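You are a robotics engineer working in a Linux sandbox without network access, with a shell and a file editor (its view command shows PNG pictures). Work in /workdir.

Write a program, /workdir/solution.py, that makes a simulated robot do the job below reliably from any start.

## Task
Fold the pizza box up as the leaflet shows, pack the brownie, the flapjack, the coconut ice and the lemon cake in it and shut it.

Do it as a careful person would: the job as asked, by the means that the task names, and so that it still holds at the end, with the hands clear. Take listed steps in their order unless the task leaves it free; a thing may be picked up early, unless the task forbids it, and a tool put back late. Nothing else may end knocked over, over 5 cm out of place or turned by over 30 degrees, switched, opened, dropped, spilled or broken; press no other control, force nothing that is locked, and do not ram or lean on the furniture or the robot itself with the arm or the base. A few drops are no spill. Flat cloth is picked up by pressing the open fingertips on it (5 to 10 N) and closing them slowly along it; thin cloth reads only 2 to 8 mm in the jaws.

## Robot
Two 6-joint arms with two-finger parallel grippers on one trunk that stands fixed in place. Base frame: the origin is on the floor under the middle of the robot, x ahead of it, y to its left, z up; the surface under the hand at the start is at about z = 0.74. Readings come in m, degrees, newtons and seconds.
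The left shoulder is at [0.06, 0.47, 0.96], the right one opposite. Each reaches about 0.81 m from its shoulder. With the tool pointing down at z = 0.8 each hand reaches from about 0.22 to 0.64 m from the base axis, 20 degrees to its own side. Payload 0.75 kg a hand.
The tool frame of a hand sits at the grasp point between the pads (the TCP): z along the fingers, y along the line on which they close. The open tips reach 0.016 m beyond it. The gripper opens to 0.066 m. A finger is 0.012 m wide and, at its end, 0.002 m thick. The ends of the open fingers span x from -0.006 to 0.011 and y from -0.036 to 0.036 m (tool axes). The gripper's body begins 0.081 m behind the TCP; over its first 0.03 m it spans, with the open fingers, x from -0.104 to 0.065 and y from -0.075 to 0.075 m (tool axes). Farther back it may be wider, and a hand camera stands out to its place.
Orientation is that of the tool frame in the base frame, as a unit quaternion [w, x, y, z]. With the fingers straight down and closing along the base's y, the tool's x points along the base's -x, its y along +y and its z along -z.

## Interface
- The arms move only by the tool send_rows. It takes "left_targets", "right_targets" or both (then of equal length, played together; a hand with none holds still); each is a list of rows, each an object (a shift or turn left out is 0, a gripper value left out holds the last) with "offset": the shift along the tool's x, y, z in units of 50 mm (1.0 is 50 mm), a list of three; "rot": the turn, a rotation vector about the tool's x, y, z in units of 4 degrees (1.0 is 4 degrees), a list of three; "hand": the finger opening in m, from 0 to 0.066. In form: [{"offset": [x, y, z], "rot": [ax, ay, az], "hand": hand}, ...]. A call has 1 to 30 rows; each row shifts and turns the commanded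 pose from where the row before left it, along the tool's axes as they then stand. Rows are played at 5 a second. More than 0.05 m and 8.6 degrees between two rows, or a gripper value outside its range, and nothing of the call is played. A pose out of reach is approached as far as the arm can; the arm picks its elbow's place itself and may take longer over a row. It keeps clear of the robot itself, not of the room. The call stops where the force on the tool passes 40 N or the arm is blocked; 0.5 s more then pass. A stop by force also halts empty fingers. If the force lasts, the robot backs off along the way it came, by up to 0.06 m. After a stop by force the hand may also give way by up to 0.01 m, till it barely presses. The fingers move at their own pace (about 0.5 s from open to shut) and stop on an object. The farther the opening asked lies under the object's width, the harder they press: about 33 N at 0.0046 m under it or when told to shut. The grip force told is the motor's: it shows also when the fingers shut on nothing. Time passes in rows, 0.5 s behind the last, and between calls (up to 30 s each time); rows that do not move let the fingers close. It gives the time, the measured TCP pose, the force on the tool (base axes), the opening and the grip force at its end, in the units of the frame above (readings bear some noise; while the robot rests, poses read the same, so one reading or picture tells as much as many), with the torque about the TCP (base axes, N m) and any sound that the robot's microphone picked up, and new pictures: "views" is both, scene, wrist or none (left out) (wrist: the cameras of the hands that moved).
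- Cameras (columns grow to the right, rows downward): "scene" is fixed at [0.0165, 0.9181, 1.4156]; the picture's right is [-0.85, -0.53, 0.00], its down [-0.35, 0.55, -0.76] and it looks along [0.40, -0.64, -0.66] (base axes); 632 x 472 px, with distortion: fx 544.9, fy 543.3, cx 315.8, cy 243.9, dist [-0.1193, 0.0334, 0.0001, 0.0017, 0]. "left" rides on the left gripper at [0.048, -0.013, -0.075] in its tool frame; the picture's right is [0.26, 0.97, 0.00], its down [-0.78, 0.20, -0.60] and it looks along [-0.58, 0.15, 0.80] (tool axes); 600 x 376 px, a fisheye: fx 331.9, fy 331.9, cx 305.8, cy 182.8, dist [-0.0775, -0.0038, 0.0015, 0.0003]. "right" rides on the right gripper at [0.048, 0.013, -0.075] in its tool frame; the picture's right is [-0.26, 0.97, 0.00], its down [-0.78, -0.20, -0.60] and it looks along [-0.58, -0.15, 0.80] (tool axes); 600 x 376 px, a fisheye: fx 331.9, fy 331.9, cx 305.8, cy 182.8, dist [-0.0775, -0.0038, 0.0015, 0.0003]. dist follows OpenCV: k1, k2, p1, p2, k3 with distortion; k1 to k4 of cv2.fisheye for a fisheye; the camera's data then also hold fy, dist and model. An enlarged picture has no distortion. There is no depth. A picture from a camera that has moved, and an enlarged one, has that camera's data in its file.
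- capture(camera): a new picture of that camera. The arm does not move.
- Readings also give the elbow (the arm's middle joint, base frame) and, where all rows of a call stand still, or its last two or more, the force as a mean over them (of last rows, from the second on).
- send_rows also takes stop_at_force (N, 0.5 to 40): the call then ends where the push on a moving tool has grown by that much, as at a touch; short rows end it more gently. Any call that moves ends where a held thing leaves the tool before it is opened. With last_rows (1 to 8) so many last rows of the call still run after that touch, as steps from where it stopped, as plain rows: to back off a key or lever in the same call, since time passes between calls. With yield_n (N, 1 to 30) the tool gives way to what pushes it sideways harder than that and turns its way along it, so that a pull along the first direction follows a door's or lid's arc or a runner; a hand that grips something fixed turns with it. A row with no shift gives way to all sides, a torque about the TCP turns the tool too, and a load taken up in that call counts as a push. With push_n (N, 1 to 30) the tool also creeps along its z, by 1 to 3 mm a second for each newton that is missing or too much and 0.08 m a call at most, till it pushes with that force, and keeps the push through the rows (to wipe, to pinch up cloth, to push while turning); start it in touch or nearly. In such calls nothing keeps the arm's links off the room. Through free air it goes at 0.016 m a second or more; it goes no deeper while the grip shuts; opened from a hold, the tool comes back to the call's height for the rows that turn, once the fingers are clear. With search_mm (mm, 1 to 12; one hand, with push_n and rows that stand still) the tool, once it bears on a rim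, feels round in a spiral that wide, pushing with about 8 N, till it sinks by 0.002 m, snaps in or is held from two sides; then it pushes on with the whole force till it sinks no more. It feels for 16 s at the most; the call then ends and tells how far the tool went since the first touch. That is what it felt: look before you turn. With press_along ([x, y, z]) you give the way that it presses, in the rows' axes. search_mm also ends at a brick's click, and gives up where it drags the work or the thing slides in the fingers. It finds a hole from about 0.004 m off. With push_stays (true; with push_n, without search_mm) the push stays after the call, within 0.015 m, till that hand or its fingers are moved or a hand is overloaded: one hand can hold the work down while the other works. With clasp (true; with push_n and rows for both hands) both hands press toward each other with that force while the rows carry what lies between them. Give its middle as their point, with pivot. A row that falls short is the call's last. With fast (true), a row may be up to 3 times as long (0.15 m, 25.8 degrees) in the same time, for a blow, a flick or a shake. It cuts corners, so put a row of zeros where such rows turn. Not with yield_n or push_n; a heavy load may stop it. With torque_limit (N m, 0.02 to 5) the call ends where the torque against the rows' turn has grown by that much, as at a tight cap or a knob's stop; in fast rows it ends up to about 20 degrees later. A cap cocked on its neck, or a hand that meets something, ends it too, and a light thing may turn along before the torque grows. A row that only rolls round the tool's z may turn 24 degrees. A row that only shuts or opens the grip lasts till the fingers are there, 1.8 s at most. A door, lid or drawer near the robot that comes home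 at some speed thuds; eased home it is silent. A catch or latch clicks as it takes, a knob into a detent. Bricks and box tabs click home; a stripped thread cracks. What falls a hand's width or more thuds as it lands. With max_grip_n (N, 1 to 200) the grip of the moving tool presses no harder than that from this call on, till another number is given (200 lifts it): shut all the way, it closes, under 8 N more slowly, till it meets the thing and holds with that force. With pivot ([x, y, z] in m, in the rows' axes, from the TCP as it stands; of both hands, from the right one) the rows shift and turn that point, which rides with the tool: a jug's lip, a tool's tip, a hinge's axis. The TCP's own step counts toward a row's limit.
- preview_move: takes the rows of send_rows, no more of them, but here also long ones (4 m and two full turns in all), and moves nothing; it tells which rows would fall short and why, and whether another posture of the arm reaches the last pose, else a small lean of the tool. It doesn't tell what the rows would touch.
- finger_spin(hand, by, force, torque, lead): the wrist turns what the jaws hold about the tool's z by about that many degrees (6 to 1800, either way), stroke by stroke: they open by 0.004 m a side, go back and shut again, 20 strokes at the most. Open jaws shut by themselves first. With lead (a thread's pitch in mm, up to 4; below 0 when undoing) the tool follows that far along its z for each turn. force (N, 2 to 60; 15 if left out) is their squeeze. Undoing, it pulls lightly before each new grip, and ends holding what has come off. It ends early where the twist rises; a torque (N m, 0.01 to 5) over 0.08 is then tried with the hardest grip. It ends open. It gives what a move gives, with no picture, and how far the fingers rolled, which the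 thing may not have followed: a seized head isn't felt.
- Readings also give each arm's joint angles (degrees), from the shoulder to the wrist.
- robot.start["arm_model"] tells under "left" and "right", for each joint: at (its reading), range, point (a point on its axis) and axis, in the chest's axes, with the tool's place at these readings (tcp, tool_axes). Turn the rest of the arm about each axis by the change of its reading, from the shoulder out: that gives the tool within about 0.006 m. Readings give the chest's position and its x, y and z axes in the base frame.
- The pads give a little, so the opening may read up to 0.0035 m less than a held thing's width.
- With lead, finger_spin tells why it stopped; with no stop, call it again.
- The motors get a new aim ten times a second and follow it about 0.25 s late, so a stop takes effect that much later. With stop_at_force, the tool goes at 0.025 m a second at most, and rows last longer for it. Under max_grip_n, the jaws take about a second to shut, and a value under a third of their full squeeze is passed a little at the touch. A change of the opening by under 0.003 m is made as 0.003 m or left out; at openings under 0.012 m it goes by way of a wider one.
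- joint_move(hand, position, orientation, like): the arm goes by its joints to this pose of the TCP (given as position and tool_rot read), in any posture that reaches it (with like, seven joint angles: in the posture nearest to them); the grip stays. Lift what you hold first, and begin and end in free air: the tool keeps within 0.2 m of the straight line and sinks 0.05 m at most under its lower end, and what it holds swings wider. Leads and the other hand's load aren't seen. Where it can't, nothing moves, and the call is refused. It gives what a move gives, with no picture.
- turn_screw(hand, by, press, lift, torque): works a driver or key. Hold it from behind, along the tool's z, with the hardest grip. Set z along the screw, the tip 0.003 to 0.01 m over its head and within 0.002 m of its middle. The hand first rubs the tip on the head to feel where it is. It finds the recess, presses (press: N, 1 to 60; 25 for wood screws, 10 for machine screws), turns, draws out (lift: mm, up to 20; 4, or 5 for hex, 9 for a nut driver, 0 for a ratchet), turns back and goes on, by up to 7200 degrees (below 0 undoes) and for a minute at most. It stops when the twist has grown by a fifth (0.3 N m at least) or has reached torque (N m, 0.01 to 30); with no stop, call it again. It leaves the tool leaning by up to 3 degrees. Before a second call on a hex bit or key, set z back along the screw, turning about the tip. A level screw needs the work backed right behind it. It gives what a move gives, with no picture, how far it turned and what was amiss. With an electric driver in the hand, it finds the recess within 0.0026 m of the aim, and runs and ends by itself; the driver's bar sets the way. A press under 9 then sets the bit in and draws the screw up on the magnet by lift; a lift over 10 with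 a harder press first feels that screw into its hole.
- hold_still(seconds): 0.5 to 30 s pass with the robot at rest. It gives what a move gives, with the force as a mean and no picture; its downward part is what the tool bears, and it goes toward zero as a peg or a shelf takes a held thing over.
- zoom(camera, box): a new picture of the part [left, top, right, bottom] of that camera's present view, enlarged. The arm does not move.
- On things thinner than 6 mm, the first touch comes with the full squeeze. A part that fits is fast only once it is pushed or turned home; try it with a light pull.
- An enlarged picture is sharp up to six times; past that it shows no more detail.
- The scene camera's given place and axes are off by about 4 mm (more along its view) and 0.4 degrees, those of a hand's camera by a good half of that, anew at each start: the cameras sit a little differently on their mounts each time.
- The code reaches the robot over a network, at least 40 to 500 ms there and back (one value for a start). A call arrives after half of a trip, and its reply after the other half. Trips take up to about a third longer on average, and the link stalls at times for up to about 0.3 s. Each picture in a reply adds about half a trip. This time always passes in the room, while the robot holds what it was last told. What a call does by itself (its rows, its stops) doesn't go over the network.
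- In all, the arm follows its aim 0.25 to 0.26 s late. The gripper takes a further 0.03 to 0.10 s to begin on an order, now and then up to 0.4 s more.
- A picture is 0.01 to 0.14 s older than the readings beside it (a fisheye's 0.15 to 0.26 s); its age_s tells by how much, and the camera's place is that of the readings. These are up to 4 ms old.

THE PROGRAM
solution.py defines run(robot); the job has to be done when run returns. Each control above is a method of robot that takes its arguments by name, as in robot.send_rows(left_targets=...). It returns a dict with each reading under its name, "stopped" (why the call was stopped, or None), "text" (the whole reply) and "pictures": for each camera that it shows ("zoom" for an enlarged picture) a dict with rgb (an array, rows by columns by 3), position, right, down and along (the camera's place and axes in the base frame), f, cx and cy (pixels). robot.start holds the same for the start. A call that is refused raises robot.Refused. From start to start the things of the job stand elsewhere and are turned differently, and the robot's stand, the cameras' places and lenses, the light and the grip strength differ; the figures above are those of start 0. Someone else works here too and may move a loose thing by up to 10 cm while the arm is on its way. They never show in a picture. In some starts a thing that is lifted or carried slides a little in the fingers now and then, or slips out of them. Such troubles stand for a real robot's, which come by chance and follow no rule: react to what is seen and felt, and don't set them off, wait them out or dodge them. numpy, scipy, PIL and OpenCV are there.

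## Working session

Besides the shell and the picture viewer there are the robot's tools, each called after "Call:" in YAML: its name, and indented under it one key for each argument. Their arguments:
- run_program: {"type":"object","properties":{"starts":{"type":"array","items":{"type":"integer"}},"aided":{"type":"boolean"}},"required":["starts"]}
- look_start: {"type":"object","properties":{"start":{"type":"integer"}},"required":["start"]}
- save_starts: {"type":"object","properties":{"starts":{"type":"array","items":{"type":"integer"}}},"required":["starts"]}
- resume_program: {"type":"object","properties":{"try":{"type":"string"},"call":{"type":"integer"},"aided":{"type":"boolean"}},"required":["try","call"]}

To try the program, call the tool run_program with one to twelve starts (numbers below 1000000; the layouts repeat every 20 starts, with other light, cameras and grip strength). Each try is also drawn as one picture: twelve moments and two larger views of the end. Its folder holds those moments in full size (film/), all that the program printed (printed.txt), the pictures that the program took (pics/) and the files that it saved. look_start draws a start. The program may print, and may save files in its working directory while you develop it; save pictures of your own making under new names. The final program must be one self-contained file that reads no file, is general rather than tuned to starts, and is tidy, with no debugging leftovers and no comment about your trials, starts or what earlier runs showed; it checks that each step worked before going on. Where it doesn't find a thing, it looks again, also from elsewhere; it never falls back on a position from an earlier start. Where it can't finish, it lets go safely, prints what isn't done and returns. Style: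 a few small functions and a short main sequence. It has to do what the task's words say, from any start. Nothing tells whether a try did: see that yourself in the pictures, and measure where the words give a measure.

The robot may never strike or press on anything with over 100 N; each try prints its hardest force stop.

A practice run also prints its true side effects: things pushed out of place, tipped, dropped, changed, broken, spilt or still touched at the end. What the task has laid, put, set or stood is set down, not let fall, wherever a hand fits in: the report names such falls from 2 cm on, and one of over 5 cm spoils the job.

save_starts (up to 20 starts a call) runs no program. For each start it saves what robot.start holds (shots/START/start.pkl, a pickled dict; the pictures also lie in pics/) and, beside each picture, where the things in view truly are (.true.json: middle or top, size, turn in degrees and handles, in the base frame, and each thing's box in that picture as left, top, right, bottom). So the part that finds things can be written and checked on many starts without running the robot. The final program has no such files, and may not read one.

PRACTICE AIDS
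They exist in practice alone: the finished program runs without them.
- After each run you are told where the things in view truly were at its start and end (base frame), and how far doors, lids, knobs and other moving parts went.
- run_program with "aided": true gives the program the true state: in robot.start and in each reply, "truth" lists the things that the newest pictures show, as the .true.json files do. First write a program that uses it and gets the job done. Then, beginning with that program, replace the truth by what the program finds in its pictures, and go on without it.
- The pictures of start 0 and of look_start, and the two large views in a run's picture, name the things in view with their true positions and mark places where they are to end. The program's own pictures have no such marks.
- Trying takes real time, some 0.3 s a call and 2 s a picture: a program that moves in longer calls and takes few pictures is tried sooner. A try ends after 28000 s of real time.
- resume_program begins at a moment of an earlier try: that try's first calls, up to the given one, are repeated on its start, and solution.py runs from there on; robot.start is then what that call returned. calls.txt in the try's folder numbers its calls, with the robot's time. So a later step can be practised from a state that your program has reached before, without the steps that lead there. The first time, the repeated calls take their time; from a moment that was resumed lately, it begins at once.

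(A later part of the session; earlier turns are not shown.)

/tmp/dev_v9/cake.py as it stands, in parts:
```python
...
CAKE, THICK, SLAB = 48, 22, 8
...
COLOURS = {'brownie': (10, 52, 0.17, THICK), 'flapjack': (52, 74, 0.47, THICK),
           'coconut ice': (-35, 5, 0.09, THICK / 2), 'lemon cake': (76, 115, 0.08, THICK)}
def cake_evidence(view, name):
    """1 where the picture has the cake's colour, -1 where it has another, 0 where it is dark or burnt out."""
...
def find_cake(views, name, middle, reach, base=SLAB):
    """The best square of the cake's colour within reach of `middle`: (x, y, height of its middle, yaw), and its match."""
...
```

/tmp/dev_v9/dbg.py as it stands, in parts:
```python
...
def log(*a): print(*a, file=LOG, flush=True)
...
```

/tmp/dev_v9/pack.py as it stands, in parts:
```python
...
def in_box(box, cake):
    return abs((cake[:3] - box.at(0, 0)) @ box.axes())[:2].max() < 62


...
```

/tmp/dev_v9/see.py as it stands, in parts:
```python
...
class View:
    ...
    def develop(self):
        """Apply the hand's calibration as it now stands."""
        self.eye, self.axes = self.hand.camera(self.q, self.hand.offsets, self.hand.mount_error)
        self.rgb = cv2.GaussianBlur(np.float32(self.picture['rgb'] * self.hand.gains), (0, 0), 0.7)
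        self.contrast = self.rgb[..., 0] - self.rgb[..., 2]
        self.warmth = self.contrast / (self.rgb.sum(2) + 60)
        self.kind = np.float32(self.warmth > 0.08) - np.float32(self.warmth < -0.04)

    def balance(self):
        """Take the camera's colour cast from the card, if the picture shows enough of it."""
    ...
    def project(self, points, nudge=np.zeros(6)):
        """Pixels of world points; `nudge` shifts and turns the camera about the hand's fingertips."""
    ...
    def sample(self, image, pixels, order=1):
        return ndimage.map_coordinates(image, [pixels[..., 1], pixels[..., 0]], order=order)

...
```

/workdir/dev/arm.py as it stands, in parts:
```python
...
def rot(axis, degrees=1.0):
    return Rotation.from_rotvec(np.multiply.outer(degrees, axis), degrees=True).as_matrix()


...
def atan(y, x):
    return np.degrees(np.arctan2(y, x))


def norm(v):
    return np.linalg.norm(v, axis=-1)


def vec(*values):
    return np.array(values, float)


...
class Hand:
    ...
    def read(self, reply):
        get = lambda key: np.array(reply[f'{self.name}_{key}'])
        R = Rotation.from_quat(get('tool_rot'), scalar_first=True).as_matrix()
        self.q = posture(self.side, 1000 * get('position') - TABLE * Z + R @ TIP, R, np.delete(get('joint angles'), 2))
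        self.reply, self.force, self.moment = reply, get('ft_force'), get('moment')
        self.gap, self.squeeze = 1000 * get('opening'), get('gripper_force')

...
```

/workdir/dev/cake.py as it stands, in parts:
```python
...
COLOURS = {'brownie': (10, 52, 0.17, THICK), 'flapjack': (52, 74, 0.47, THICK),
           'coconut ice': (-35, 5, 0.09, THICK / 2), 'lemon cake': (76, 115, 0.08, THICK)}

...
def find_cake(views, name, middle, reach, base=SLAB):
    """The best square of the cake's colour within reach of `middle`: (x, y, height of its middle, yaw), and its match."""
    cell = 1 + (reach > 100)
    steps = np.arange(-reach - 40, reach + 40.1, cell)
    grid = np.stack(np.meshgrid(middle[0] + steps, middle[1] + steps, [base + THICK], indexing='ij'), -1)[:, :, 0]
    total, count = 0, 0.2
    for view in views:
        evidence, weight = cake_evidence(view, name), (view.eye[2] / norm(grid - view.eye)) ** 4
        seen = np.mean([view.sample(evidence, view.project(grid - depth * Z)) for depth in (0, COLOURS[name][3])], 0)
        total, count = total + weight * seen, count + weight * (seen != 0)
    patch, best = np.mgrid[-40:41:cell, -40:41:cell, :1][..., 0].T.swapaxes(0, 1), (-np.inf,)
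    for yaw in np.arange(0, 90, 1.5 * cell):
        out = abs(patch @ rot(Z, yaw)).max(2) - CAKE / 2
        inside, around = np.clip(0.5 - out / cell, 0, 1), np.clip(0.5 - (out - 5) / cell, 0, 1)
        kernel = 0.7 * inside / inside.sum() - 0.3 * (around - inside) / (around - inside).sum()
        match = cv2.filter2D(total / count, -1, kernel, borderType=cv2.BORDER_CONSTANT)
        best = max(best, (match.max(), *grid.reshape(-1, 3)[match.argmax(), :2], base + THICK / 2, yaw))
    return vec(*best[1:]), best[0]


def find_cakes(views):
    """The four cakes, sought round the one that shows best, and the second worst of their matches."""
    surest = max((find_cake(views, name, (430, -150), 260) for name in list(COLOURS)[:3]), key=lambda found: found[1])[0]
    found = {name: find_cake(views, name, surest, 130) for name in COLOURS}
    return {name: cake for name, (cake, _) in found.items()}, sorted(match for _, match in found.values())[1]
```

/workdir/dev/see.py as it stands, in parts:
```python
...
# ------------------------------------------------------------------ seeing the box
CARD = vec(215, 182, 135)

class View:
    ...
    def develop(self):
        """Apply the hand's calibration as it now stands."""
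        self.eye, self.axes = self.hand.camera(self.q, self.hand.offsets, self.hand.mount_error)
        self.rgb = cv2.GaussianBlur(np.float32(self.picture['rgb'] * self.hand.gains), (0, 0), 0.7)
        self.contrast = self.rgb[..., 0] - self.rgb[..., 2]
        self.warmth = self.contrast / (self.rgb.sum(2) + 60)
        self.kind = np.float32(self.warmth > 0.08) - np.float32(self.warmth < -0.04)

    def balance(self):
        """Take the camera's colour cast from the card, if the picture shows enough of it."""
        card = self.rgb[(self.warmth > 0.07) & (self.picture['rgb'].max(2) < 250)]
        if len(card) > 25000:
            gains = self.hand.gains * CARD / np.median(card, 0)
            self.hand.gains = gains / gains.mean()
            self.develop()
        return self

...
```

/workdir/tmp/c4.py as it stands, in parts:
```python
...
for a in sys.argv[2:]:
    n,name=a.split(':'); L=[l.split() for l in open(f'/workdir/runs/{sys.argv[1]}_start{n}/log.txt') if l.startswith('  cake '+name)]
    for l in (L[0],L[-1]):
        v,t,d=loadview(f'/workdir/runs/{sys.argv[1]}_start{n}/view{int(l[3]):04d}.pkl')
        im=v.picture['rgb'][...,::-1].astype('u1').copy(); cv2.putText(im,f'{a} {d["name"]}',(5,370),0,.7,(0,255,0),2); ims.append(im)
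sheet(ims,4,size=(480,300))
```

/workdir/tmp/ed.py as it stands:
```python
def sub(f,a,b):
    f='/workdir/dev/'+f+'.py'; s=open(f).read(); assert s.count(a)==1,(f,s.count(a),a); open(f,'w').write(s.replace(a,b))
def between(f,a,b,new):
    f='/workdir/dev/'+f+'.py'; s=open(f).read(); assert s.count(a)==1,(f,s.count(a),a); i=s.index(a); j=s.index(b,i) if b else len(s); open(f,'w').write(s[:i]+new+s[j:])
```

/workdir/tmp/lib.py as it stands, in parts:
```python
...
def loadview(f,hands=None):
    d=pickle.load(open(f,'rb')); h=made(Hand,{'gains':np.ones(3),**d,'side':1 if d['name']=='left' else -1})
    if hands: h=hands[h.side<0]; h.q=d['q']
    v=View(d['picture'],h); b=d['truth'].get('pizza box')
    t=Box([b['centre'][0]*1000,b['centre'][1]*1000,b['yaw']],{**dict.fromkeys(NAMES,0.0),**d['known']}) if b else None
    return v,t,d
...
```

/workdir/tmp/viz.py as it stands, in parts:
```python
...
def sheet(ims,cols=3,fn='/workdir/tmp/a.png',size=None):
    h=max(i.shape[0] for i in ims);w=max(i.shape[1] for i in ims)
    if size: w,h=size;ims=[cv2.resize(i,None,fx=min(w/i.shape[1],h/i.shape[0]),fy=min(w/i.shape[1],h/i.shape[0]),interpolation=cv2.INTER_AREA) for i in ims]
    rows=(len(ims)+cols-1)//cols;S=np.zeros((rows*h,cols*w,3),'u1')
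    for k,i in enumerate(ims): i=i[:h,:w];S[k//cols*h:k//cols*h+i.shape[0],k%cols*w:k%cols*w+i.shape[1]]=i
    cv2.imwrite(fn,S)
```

View /workdir/tmp/a.png

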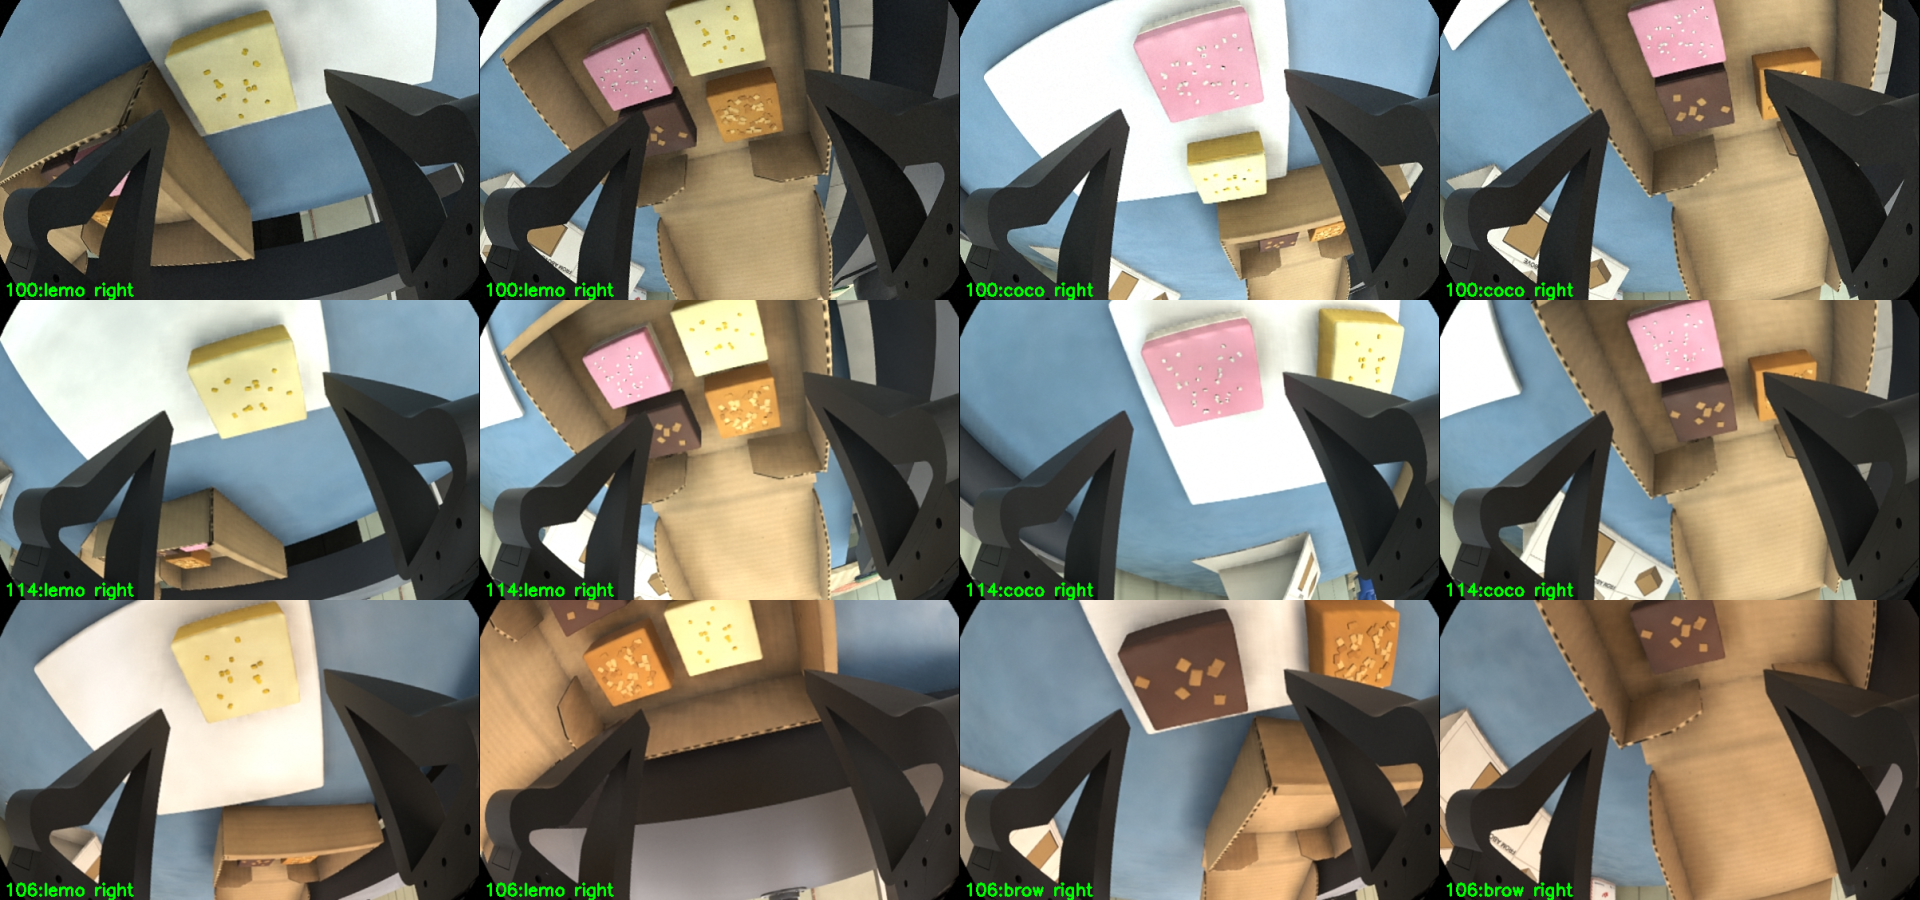

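```bash
cd /workdir/tmp; cat > e.py <<'E'
from ed import *
sub('see',"CARD = vec(215, 182, 135)","TABLE_COLOUR = vec(122, 149, 168)")
sub('see',"""        self.rgb = cv2.GaussianBlur(np.float32(self.picture['rgb'] * self.hand.gains), (0, 0), 0.7)
""","""        raw, gains = self.picture['rgb'], self.hand.gains
        self.rgb = cv2.GaussianBlur(np.float32(raw * np.where(raw > 252, gains.max(), gains)), (0, 0), 0.7)
""")
between('see','        """Take the camera\'s colour cast','            self.hand.gains = gains / gains.mean()','''        """Take the camera's colour cast from the table, if the picture shows enough of it."""
        table = self.rgb[(self.kind < 0) & (self.rgb[..., 1] > 70)]
        if len(table) > 25000:
            gains = self.hand.gains * TABLE_COLOUR / np.median(table, 0)
''')
sub('cake',"""        kernel = 0.7 * inside / inside.sum() - 0.3 * (around - inside) / (around - inside).sum()
        match = cv2.filter2D(total / count, -1, kernel, borderType=cv2.BORDER_CONSTANT)
""","""        match = mean_over(inside, total / count) - mean_over(around - inside, np.maximum(0, total / count))
""")
sub('cake',"""    for yaw in np.arange(0, 90, 1.5 * cell):""","""    mean_over = lambda mask, image: cv2.filter2D(image, -1, mask / mask.sum(), borderType=cv2.BORDER_CONSTANT)
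    for yaw in np.arange(0, 90, 1.5 * cell):""")
sub('cake',"(-35, 5, 0.09","(-55, 5, 0.08")
E
python3 e.py; cat > k1.py <<'E'
# cakes offline: survey (S) and close views (C), with extra exposure
exec(open('/workdir/tmp/lib.py').read())
from multiprocessing import Pool
def bright(v,k):
    v.picture={**v.picture,'rgb':np.clip(v.picture['rgb']*k,0,255).astype('u1')}; v.develop(); return v
def err(c,t): return f"{c[0]-1000*t['centre'][0]:.0f},{c[1]-1000*t['centre'][1]:.0f},{(c[3]-t['yaw']+45)%90-45:.0f}"
def one(a):
    d,target=a
    F=sorted(glob.glob(d+'/view*.pkl')); raw=[loadview(f) for f in F[10:19]]
    last=raw[-1][2]; h=raw[-1][0].hand; h.gains=np.ones(3); V=[]
    for v,_,dd in raw: v.hand=h; v.develop(); V.append(v)
    level=np.median(np.concatenate([v.picture['rgb'][(v.kind<0)&(v.rgb[...,1]>70)][:,1] for v in V[:4]])); k=target/level if target else 1
    for v in V: bright(v,k).balance()
    for v in V: v.develop()
    T=last['truth']; s=f'{d[-12:]} k{k:.2f} '
    if 'S' in sys.argv[1]:
        surest = max((find_cake(V, name, (430, -150), 260) for name in list(COLOURS)[:3]), key=lambda found: found[1])[0]
        for name in COLOURS:
            c,m=find_cake(V,name,surest,130); s+=f' | {m:.2f} {err(c,T[name])}'
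    if 'C' in sys.argv[1]:
        for l in open(d+'/log.txt'):
            w=l.split()
            if w and w[0]=='cake':
                v,t,dd=loadview(f'{d}/view{int(w[3]):04d}.pkl'); name=[n for n in COLOURS if n[:4]==w[1]][0]
                if dd['name']!='right': continue
                v.hand.gains=h.gains; bright(v,k); tr=dd['truth'][name]; tc=np.r_[1000*np.array(tr['centre'][:2])]
                base=3 if in_box(t,np.r_[tc,0]) else 8
                c,_=find_cake([v],name,tc,150,base); c,m=find_cake([v],name,c,15,base); s+=f' | {name[0]}{base} {m:.2f} {err(c,tr)}'
    return s
D=[d for p in sys.argv[3:] for d in sorted(glob.glob(f'/workdir/runs/{p}')) if not d.endswith('103')]
for s in Pool(2).imap(one,[(d,float(sys.argv[2])) for d in D]): print(s,flush=True)
E
time python3 k1.py S 0 '069_*'; python3 k1.py S 200 '069_*'
```

```text
069_start100 k1.00  | 0.66 4,0,-2 | 0.69 3,0,2 | 0.80 4,2,0 | 0.74 5,2,-3
069_start101 k1.00  | 0.52 2,-8,-3 | 0.63 2,-7,1 | 0.75 3,-6,-1 | 0.70 3,-5,-4
069_start104 k1.00  | 0.62 -4,-9,-1 | 0.49 -3,-12,-2 | 0.77 0,-8,-1 | 0.41 9,-11,-43
069_start106 k1.00  | 0.63 -2,0,0 | 0.78 -2,0,1 | 0.79 -2,-1,-1 | 0.49 -2,-1,-1
069_start108 k1.00  | 0.67 6,-2,-1 | 0.69 7,-3,1 | 0.79 6,0,1 | 0.51 8,1,2
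069_start109 k1.00  | 0.71 5,-1,0 | 0.66 6,-3,2 | 0.79 6,-1,-1 | 0.59 7,-2,-1
069_start111 k1.00  | 0.71 0,1,2 | 0.76 0,0,1 | 0.74 3,-1,1 | 0.73 3,-2,-1
069_start112 k1.00  | 0.65 5,-1,0 | 0.75 6,-3,1 | 0.79 4,-1,-1 | 0.42 5,-3,-1
069_start114 k1.00  | 0.48 4,1,2 | 0.67 3,1,1 | 0.68 4,1,1 | 0.52 5,-1,-1
069_start115 k1.00  | 0.69 11,0,-1 | 0.74 13,1,1 | 0.78 10,1,1 | 0.63 13,2,2
069_start118 k1.00  | 0.49 3,1,9 | 0.55 1,0,-2 | 0.24 2,3,2 | 0.03 -4,4,-1
069_start100 k1.14  | 0.56 4,0,-2 | 0.61 3,0,-4 | 0.64 4,2,0 | 0.48 5,-2,-6
069_start101 k1.22  | 0.42 4,-8,-3 | 0.27 2,-7,1 | 0.32 1,-6,-1 | -0.02 -81,263,8
069_start104 k1.45  | 0.52 -4,-9,-1 | 0.34 -3,-10,-5 | 0.30 0,-8,-1 | -0.07 11,-9,20
069_start106 k1.42  | 0.59 0,-2,-3 | 0.30 -4,-2,1 | 0.35 -2,1,-1 | 0.32 -54,273,-22
069_start108 k1.31  | 0.57 6,-2,-4 | 0.45 7,-3,1 | 0.38 4,0,1 | -0.06 -58,-29,-40
069_start109 k1.27  | 0.60 5,-1,0 | 0.36 8,-1,2 | 0.62 8,-1,-1 | 0.24 11,-2,-1
069_start111 k1.45  | 0.66 0,1,2 | 0.22 0,0,4 | -0.01 -1,-1,1 | 0.04 11,-10,8
069_start112 k1.26  | 0.57 3,-1,-3 | 0.43 6,-3,1 | 0.62 6,-1,2 | 0.27 9,3,2
069_start114 k1.18  | 0.44 4,1,2 | 0.43 3,1,4 | 0.17 2,1,1 | 0.12 -13,-7,-1
069_start115 k1.31  | 0.58 11,0,5 | 0.32 11,3,1 | 0.26 10,1,1 | 0.07 165,-302,-22
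069_start118 k1.12  | 0.49 -1,1,0 | 0.23 -3,0,10 | 0.08 0,3,-1 | 0.18 66,-290,38
real	0m20.868s
user	0m36.604s
sys	0m0.546s
```

```bash
cd /workdir/tmp; cat > e.py <<'E'
from ed import *
between('cake',"    total, count = 0, 0.2","def find_cakes","""    some, both, count = 0, 0, 0.2
    for view in views:
        evidence, weight = cake_evidence(view, name), (view.eye[2] / norm(grid - view.eye)) ** 4
        top, foot = (view.sample(evidence, view.project(grid - depth * Z)) for depth in (0, COLOURS[name][3]))
        some, both = some + weight * (top + foot) / 2, both + weight * np.clip(top, 0, 1) * np.clip(foot, 0, 1)
        count = count + weight * (abs(top) + abs(foot) > 0)
    patch, best = np.mgrid[-40:41:cell, -40:41:cell, :1][..., 0].T.swapaxes(0, 1), (-np.inf,)
    mean_over = lambda mask, image: cv2.filter2D(image / count, -1, mask / mask.sum(), borderType=cv2.BORDER_CONSTANT)
    too_far = norm(grid[..., :2] - middle[:2]) > reach
    for yaw in np.arange(0, 90, 1.5 * cell):
        out = abs(patch @ rot(Z, yaw)).max(2) - CAKE / 2
        inside, around = np.clip(0.5 - out / cell, 0, 1), np.clip(0.5 - (out - 5) / cell, 0, 1)
        match = mean_over(inside, some) - mean_over(around - inside, both) - too_far
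        best = max(best, (match.max(), *grid.reshape(-1, 3)[match.argmax(), :2], base + THICK / 2, yaw))
    return vec(*best[1:]), best[0]


""")
sub('cake',"surest, 130)","surest, 150)")
E
python3 e.py; sed -i 's/surest,130/surest,150/' k1.py; python3 k1.py S 0 '069_*'; python3 k1.py S 200 '069_*'; python3 k1.py C 0 '069_*';  python3 k1.py C 200 '069_*'
```

```text
069_start100 k1.00  | 0.64 4,0,-2 | 0.69 3,0,2 | 0.82 4,2,0 | 0.70 5,2,-3
069_start101 k1.00  | 0.49 4,-8,-3 | 0.62 2,-7,-5 | 0.81 3,-6,-1 | 0.65 3,-5,-4
069_start104 k1.00  | 0.61 -2,-9,-1 | 0.50 -1,-12,-2 | 0.76 -2,-8,-1 | 0.39 9,-11,14
069_start106 k1.00  | 0.59 -2,-2,-3 | 0.76 -2,-2,1 | 0.80 -2,1,-1 | 0.42 -2,-1,-1
069_start108 k1.00  | 0.63 6,-2,-1 | 0.69 7,-3,1 | 0.84 6,0,1 | 0.45 12,-1,8
069_start109 k1.00  | 0.68 5,-1,0 | 0.63 6,-3,-1 | 0.83 6,-1,-1 | 0.52 9,-2,-1
069_start111 k1.00  | 0.66 0,1,-1 | 0.75 0,0,1 | 0.74 3,-1,1 | 0.70 3,-2,-1
069_start112 k1.00  | 0.68 5,-1,0 | 0.74 6,-3,1 | 0.83 4,-1,-1 | 0.33 5,-3,-1
069_start114 k1.00  | 0.47 4,1,2 | 0.66 3,1,4 | 0.71 4,1,1 | 0.58 5,-1,-1
069_start115 k1.00  | 0.67 11,2,-1 | 0.73 13,1,1 | 0.76 12,1,1 | 0.51 13,2,2
069_start118 k1.00  | 0.50 3,-1,0 | 0.55 1,0,-2 | 0.25 2,3,2 | 0.01 -4,4,-1
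069_start100 k1.14  | 0.64 4,0,-2 | 0.63 3,0,2 | 0.70 4,2,0 | 0.55 5,-2,-3
069_start101 k1.22  | 0.39 4,-8,-3 | 0.26 2,-7,-5 | 0.31 3,-6,-1 | -0.04 9,-11,-4
069_start104 k1.45  | 0.61 -2,-11,-1 | 0.38 -3,-12,-11 | 0.36 0,-8,-1 | -0.07 9,-9,20
069_start106 k1.42  | 0.58 -2,-2,-3 | 0.30 -2,-2,1 | 0.34 -2,1,-1 | 0.12 6,-3,5
069_start108 k1.31  | 0.64 6,-2,-1 | 0.45 5,-1,4 | 0.46 6,0,1 | -0.05 6,9,8
069_start109 k1.27  | 0.66 5,-1,0 | 0.35 6,-3,2 | 0.72 8,-1,-1 | 0.24 11,-2,-1
069_start111 k1.45  | 0.65 0,1,-1 | 0.21 0,0,1 | -0.00 -1,1,1 | 0.09 11,-12,-4
069_start112 k1.26  | 0.66 5,-3,0 | 0.42 6,-3,1 | 0.74 6,-1,2 | 0.26 9,3,2
069_start114 k1.18  | 0.44 4,1,2 | 0.41 3,1,4 | 0.17 2,1,1 | 0.21 -9,-5,-16
069_start115 k1.31  | 0.67 11,0,-1 | 0.33 11,3,1 | 0.25 10,1,1 | -0.07 17,-6,-4
069_start118 k1.12  | 0.51 3,-1,0 | 0.21 -1,0,-2 | 0.09 0,3,-1 | 0.01 -10,8,-1
069_start100 k1.00  | b8 0.61 4,1,2 | b3 0.58 2,2,2 | f8 0.80 2,3,0 | f3 0.75 1,1,2 | c8 0.77 3,1,0 | c3 0.76 1,4,-2 | l8 0.53 3,1,2 | l3 0.58 2,7,4
069_start101 k1.00  | b8 0.45 1,-8,-2 | b8 0.40 -2,-7,0 | b8 0.59 1,-5,-1 | b3 0.62 3,-5,-0 | f8 0.45 -1,5,-2 | f8 0.78 1,-7,-2 | f8 0.78 1,-5,-0 | f3 0.73 1,-3,-4 | c8 0.72 0,-7,-1 | c8 0.77 1,-7,-1 | c3 0.79 3,-3,-2 | l8 0.54 -1,1,0 | l8 0.80 0,-4,-1 | l8 0.76 0,-4,-1 | l3 0.74 3,-3,-2
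069_start104 k1.00  | b8 0.62 -5,-12,-2 | b3 0.65 1,-6,-0 | f8 0.78 -4,-8,-0 | f3 0.79 1,-5,-0 | c8 0.76 -3,-10,-1 | c3 0.80 -1,-6,-0 | l8 0.59 -5,-10,-1 | l8 0.54 -4,-1,0
069_start106 k1.00  | b8 0.66 -1,0,-0 | b3 0.62 0,0,0 | f8 0.80 -1,-1,-1 | f3 0.79 -1,1,-2 | c8 0.77 -1,1,0 | c3 0.79 -1,0,-2 | l8 0.59 -1,1,0 | l3 0.52 -4,9,14
069_start108 k1.00  | b8 0.58 5,-1,0 | b3 0.61 7,-1,2 | f8 0.78 5,-1,1 | f3 0.75 6,-2,2 | c8 0.78 7,-1,1 | c3 0.77 6,-1,-2 | l8 0.71 5,-2,2 | l3 0.73 6,4,2
069_start109 k1.00 
069_start111 k1.00  | b8 0.64 2,-1,0 | b3 0.61 0,-1,0 | f8 0.79 1,-1,1 | f3 0.78 -1,-1,-1 | c8 0.77 2,-1,-0 | c3 0.80 -1,0,0 | l8 0.75 1,0,0 | l3 0.72 -4,0,0
069_start112 k1.00  | f8 0.75 2,0,0 | f8 0.74 2,0,0 | f3 0.66 3,0,1
069_start114 k1.00  | b8 0.34 6,9,-1 | b8 0.31 5,4,17 | b8 0.21 12,0,0 | b8 0.24 0,0,-10 | b8 0.50 1,2,0 | b8 0.51 3,3,0 | b3 0.45 4,3,4 | b3 0.21 0,-1,10 | b3 0.52 3,1,2 | f8 0.77 3,1,-0 | f3 0.74 2,0,2 | c8 0.76 2,2,1 | c3 0.81 3,1,2 | l8 0.80 2,0,0 | l8 0.82 3,0,0 | l3 0.75 3,4,2
069_start115 k1.00  | b8 0.64 11,2,0 | b8 0.64 11,2,0 | b8 0.64 11,2,0 | b8 0.64 12,2,0 | b8 0.64 11,2,0
069_start118 k1.00 
069_start100 k1.14  | b8 0.61 4,1,2 | b3 0.58 2,2,2 | f8 0.80 2,3,0 | f3 0.69 1,1,2 | c8 0.79 3,1,-1 | c3 0.76 1,4,-2 | l8 0.49 3,1,2 | l3 0.58 2,7,6
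069_start101 k1.22  | b8 0.45 1,-8,-2 | b8 0.41 -2,-7,-1 | b8 0.60 1,-5,-1 | b3 0.62 3,-5,-0 | f8 0.43 -1,5,-2 | f8 0.73 2,-7,-2 | f8 0.75 1,-5,-0 | f3 0.55 1,-3,-4 | c8 0.73 0,-7,-1 | c8 0.77 1,-7,-1 | c3 0.77 2,-4,-0 | l8 0.61 -2,7,-1 | l8 0.81 0,-4,-1 | l8 0.73 0,-3,-1 | l3 0.02 36,-27,44
069_start104 k1.45  | b8 0.63 -5,-10,-4 | b3 0.64 1,-6,-0 | f8 0.75 -4,-8,-0 | f3 0.74 1,-5,-0 | c8 0.76 -3,-9,-1 | c3 0.76 -1,-6,-0 | l8 0.60 -5,-10,-4 | l8 0.51 -3,-13,-2
069_start106 k1.42  | b8 0.68 -2,1,1 | b3 0.61 0,0,0 | f8 0.70 -1,-1,0 | f3 0.32 -18,-130,-24 | c8 0.76 -1,0,0 | c3 0.75 -1,0,-2 | l8 0.55 -2,2,0 | l3 0.00 46,-29,26
069_start108 k1.31  | b8 0.57 5,-1,-1 | b3 0.61 7,-1,2 | f8 0.66 5,-1,1 | f3 0.75 6,-2,2 | c8 0.78 7,-1,-0 | c3 0.72 6,-1,-2 | l8 0.73 6,1,0 | l3 0.68 6,4,2
069_start109 k1.27 
069_start111 k1.45  | b8 0.66 1,0,0 | b3 0.61 0,-1,0 | f8 0.66 1,-1,2 | f3 0.64 0,-1,0 | c8 0.39 -4,10,6 | c3 0.67 -1,0,0 | l8 0.39 1,0,-1 | l3 0.21 23,-6,-6
069_start112 k1.26  | f8 0.73 2,0,-1 | f8 0.75 2,0,-1 | f3 0.63 3,0,1
069_start114 k1.18  | b8 0.37 6,9,-1 | b8 0.31 8,4,2 | b8 0.21 9,-4,-16 | b8 0.25 -2,-4,-6 | b8 0.50 4,1,2 | b8 0.53 3,3,0 | b3 0.43 3,1,2 | b3 0.19 0,0,10 | b3 0.47 2,0,2 | f8 0.75 3,1,1 | f3 0.57 2,0,2 | c8 0.75 3,2,-0 | c3 0.77 3,1,2 | l8 0.80 3,0,0 | l8 0.79 3,0,0 | l3 0.26 2,-1,3
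069_start115 k1.31  | b8 0.66 10,3,0 | b8 0.67 11,2,0 | b8 0.67 10,3,0 | b8 0.66 11,3,0 | b8 0.66 11,2,-1
069_start118 k1.12 
```

```bash
cd /workdir/tmp; grep -n "cake \|MOVED\|^---\|STOP" ../runs/069_start114/log.txt | sed -n '/pack/,/shut/p' | head -30; grep -n "cake \|MOVED\|^---\|STOP" ../runs/069_start101/log.txt | head -50; cat > k2.py <<'E'
exec(open('/workdir/tmp/lib.py').read())
ims=[]
for a in sys.argv[2:]:
    n,name,i=a.split(':'); L=[l.split() for l in open(f'/workdir/runs/{sys.argv[1]}_start{n}/log.txt') if l.startswith('  cake '+name)]
    v,t,d=loadview(f'/workdir/runs/{sys.argv[1]}_start{n}/view{int(L[int(i)][3]):04d}.pkl')
    N=[k for k in COLOURS if k[:4]==name][0]; e=cake_evidence(v,N)
    im=np.clip(v.rgb,0,255)[...,::-1].astype('u1').copy(); cv2.putText(im,f'{a} {d["name"]}',(5,370),0,.7,(0,255,0),2); ims+=[im,np.dstack([(e*127+127).astype('u1')]*3)]
    px=v.project(np.array([[*(1000*np.array(d['truth'][N]['centre'][:2])+o),30] for o in ((15,15),(-15,15),(15,-15),(-15,-15))]))
    for p in px:
        r,g,b=np.log(v.rgb[int(p[1]),int(p[0])]+8); print(a,v.rgb[int(p[1]),int(p[0])].round(),round(atan(g-b,r-g)),np.hypot(g-b,r-g).round(2),end=' ')
    print()
sheet(ims,4,size=(480,300))
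E
python3 k2.py 069 114:brow:0 114:brow:2 114:brow:7 101:brow:1 106:lemo:1 106:lemo:0
```

```text
962:--- pack
981:  MOVED brownie [0.574, -0.059, 0.759] [0.546, -0.069, 0.759] -20.0 0
987:  cake brow UNSEEN 856 578,-58,19,72 e32,11,2
990:  cake brow UNSEEN 859 578,-58,19,72 e32,11,2
993:  cake brow UNSEEN 862 578,-58,19,72 e32,11,2
996:  cake brow UNSEEN 865 578,-58,19,72 e32,11,2
999:  cake brow seen 868 546,-67,19,72 e0,2,2
1010:  cake brow seen 878 547,-69,19,72 e1,0,2
1019:  MOVED brownie [0.346, 0.105, 0.823] [0.343, 0.104, 0.758] -9.0 0
1025:  cake brow UNSEEN 892 346,102,14,-8 e3,-2,1
1028:  cake brow UNSEEN 895 447,16,16,0 e104,-88,9
1031:  cake brow seen 898 345,104,14,81 e2,0,0
1043:  cake flap seen 909 495,-27,19,72 e2,2,1
1051:  MOVED flapjack [0.28, 0.111, 0.818] [0.278, 0.11, 0.754] -9.0 0
1057:  cake flap seen 922 280,110,14,82 e2,0,2
1069:  cake coco seen 933 542,-153,19,74 e2,0,0
1078:  MOVED coconut ice [0.339, 0.045, 0.821] [0.336, 0.044, 0.757] -9.0 0
1084:  cake coco seen 947 339,45,14,81 e3,1,0
1095:  cake lemo seen 957 462,-123,19,72 e3,0,2
1099:  cake lemo seen 961 462,-123,19,70 e3,0,0
1106:  MOVED lemon cake [0.27, 0.051, 0.82] [0.27, 0.049, 0.756] -99.0 1
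1112:  cake lemo seen 973 272,48,14,84 e2,-1,3
1114:--- shut_lid
1:--- survey
48:--- fold_sides
221:  STOP 204 stopped in row 1 (left hand): the held thing left the tool; the commanded pose is now the 
253:--- fold_ears
367:--- fold_front
605:--- lock_front
635:  STOP 562 stopped in row 3 (left hand): the held thing left the tool; the commanded pose is now the 
664:--- fold_lid
883:  STOP 759 stopped in row 1 (left hand): the held thing left the tool; the commanded pose is now the 
992:--- raise_lid
1028:--- pack
1038:  MOVED brownie [0.523, -0.01, 0.759] [0.507, -0.028, 0.759] 10.0 0
1039:  MOVED flapjack [0.437, -0.011, 0.759] [0.423, -0.042, 0.759] 11.0 0
1040:  MOVED coconut ice [0.524, -0.11, 0.759] [0.524, -0.126, 0.759] 13.0 0
1041:  MOVED lemon cake [0.438, -0.111, 0.759] [0.44, -0.141, 0.759] 10.0 0
1050:  MOVED square cake slab [0.48, -0.061, 0.744] [0.473, -0.085, 0.744] 10.0 0
1055:  cake brow UNSEEN 900 524,-18,19,87 e17,10,-13
1058:  cake brow seen 903 505,-35,19,10 e-2,-7,0
1082:  cake brow seen 925 506,-33,19,9 e-1,-5,-1
1089:  MOVED brownie [0.325, 0.069, 0.825] [0.325, 0.069, 0.762] 83.0 0
1095:  cake brow seen 937 326,65,14,84 e1,-4,1
1109:  cake flap seen 950 425,-36,19,10 e2,6,0
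1114:  cake flap seen 955 424,-49,19,10 e1,-7,0
1117:  cake flap seen 958 424,-49,19,10 e1,-7,0
1126:  MOVED flapjack [0.262, 0.079, 0.823] [0.261, 0.079, 0.76] -7.0 0
1132:  cake flap seen 972 262,76,14,81 e1,-3,-2
1142:  cake coco seen 981 524,-133,19,12 e0,-7,-1
1145:  cake coco seen 984 525,-134,19,12 e1,-8,-1
1152:  MOVED coconut ice [0.317, 0.008, 0.823] [0.317, 0.007, 0.758] -7.0 1
1158:  cake coco seen 996 319,3,14,81 e2,-4,-2
1168:  cake lemo seen 1005 437,-134,19,10 e-3,7,0
1171:  cake lemo seen 1008 440,-146,19,9 e0,-5,-1
1174:  cake lemo seen 1011 440,-145,19,9 e0,-4,-1
1181:  MOVED lemon cake [0.251, 0.015, 0.821] [0.251, 0.014, 0.759] 83.0 0
1187:  cake lemo seen 1023 254,10,14,82 e3,-3,0
1189:--- shut_lid
114:brow:0 [87. 66. 54.] 35 0.3 114:brow:0 [119.  87.  71.] 33 0.34 114:brow:0 [91. 71. 61.] 33 0.26 114:brow:0 [261. 261. 236.] 90 0.1 
114:brow:2 [75. 64. 57.] 35 0.17 114:brow:2 [47. 52. 49.] 150 0.09 114:brow:2 [146. 112.  86.] 45 0.35 114:brow:2 [119.  92.  77.] 33 0.28 
114:brow:7 [45. 47. 47.] 177 0.03 114:brow:7 [60. 61. 58.] 108 0.05 114:brow:7 [60. 61. 59.] 118 0.04 114:brow:7 [131.  99.  83.] 31 0.31 
101:brow:1 [122.  92.  79.] 30 0.3 101:brow:1 [194. 181. 171.] 42 0.09 101:brow:1 [119.  89.  75.] 31 0.31 101:brow:1 [166. 127.  89.] 51 0.42 
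106:lemo:1 [269. 260. 188.] 84 0.32 106:lemo:1 [270. 269. 196.] 90 0.31 106:lemo:1 [269. 244. 184.] 71 0.29 106:lemo:1 [269. 251. 193.] 75 0.26 
106:lemo:0 [232. 223. 161.] 83 0.32 106:lemo:0 [266. 234. 182.] 63 0.27 106:lemo:0 [225. 216. 161.] 83 0.29 106:lemo:0 [231. 226. 172.] 86 0.26 
```

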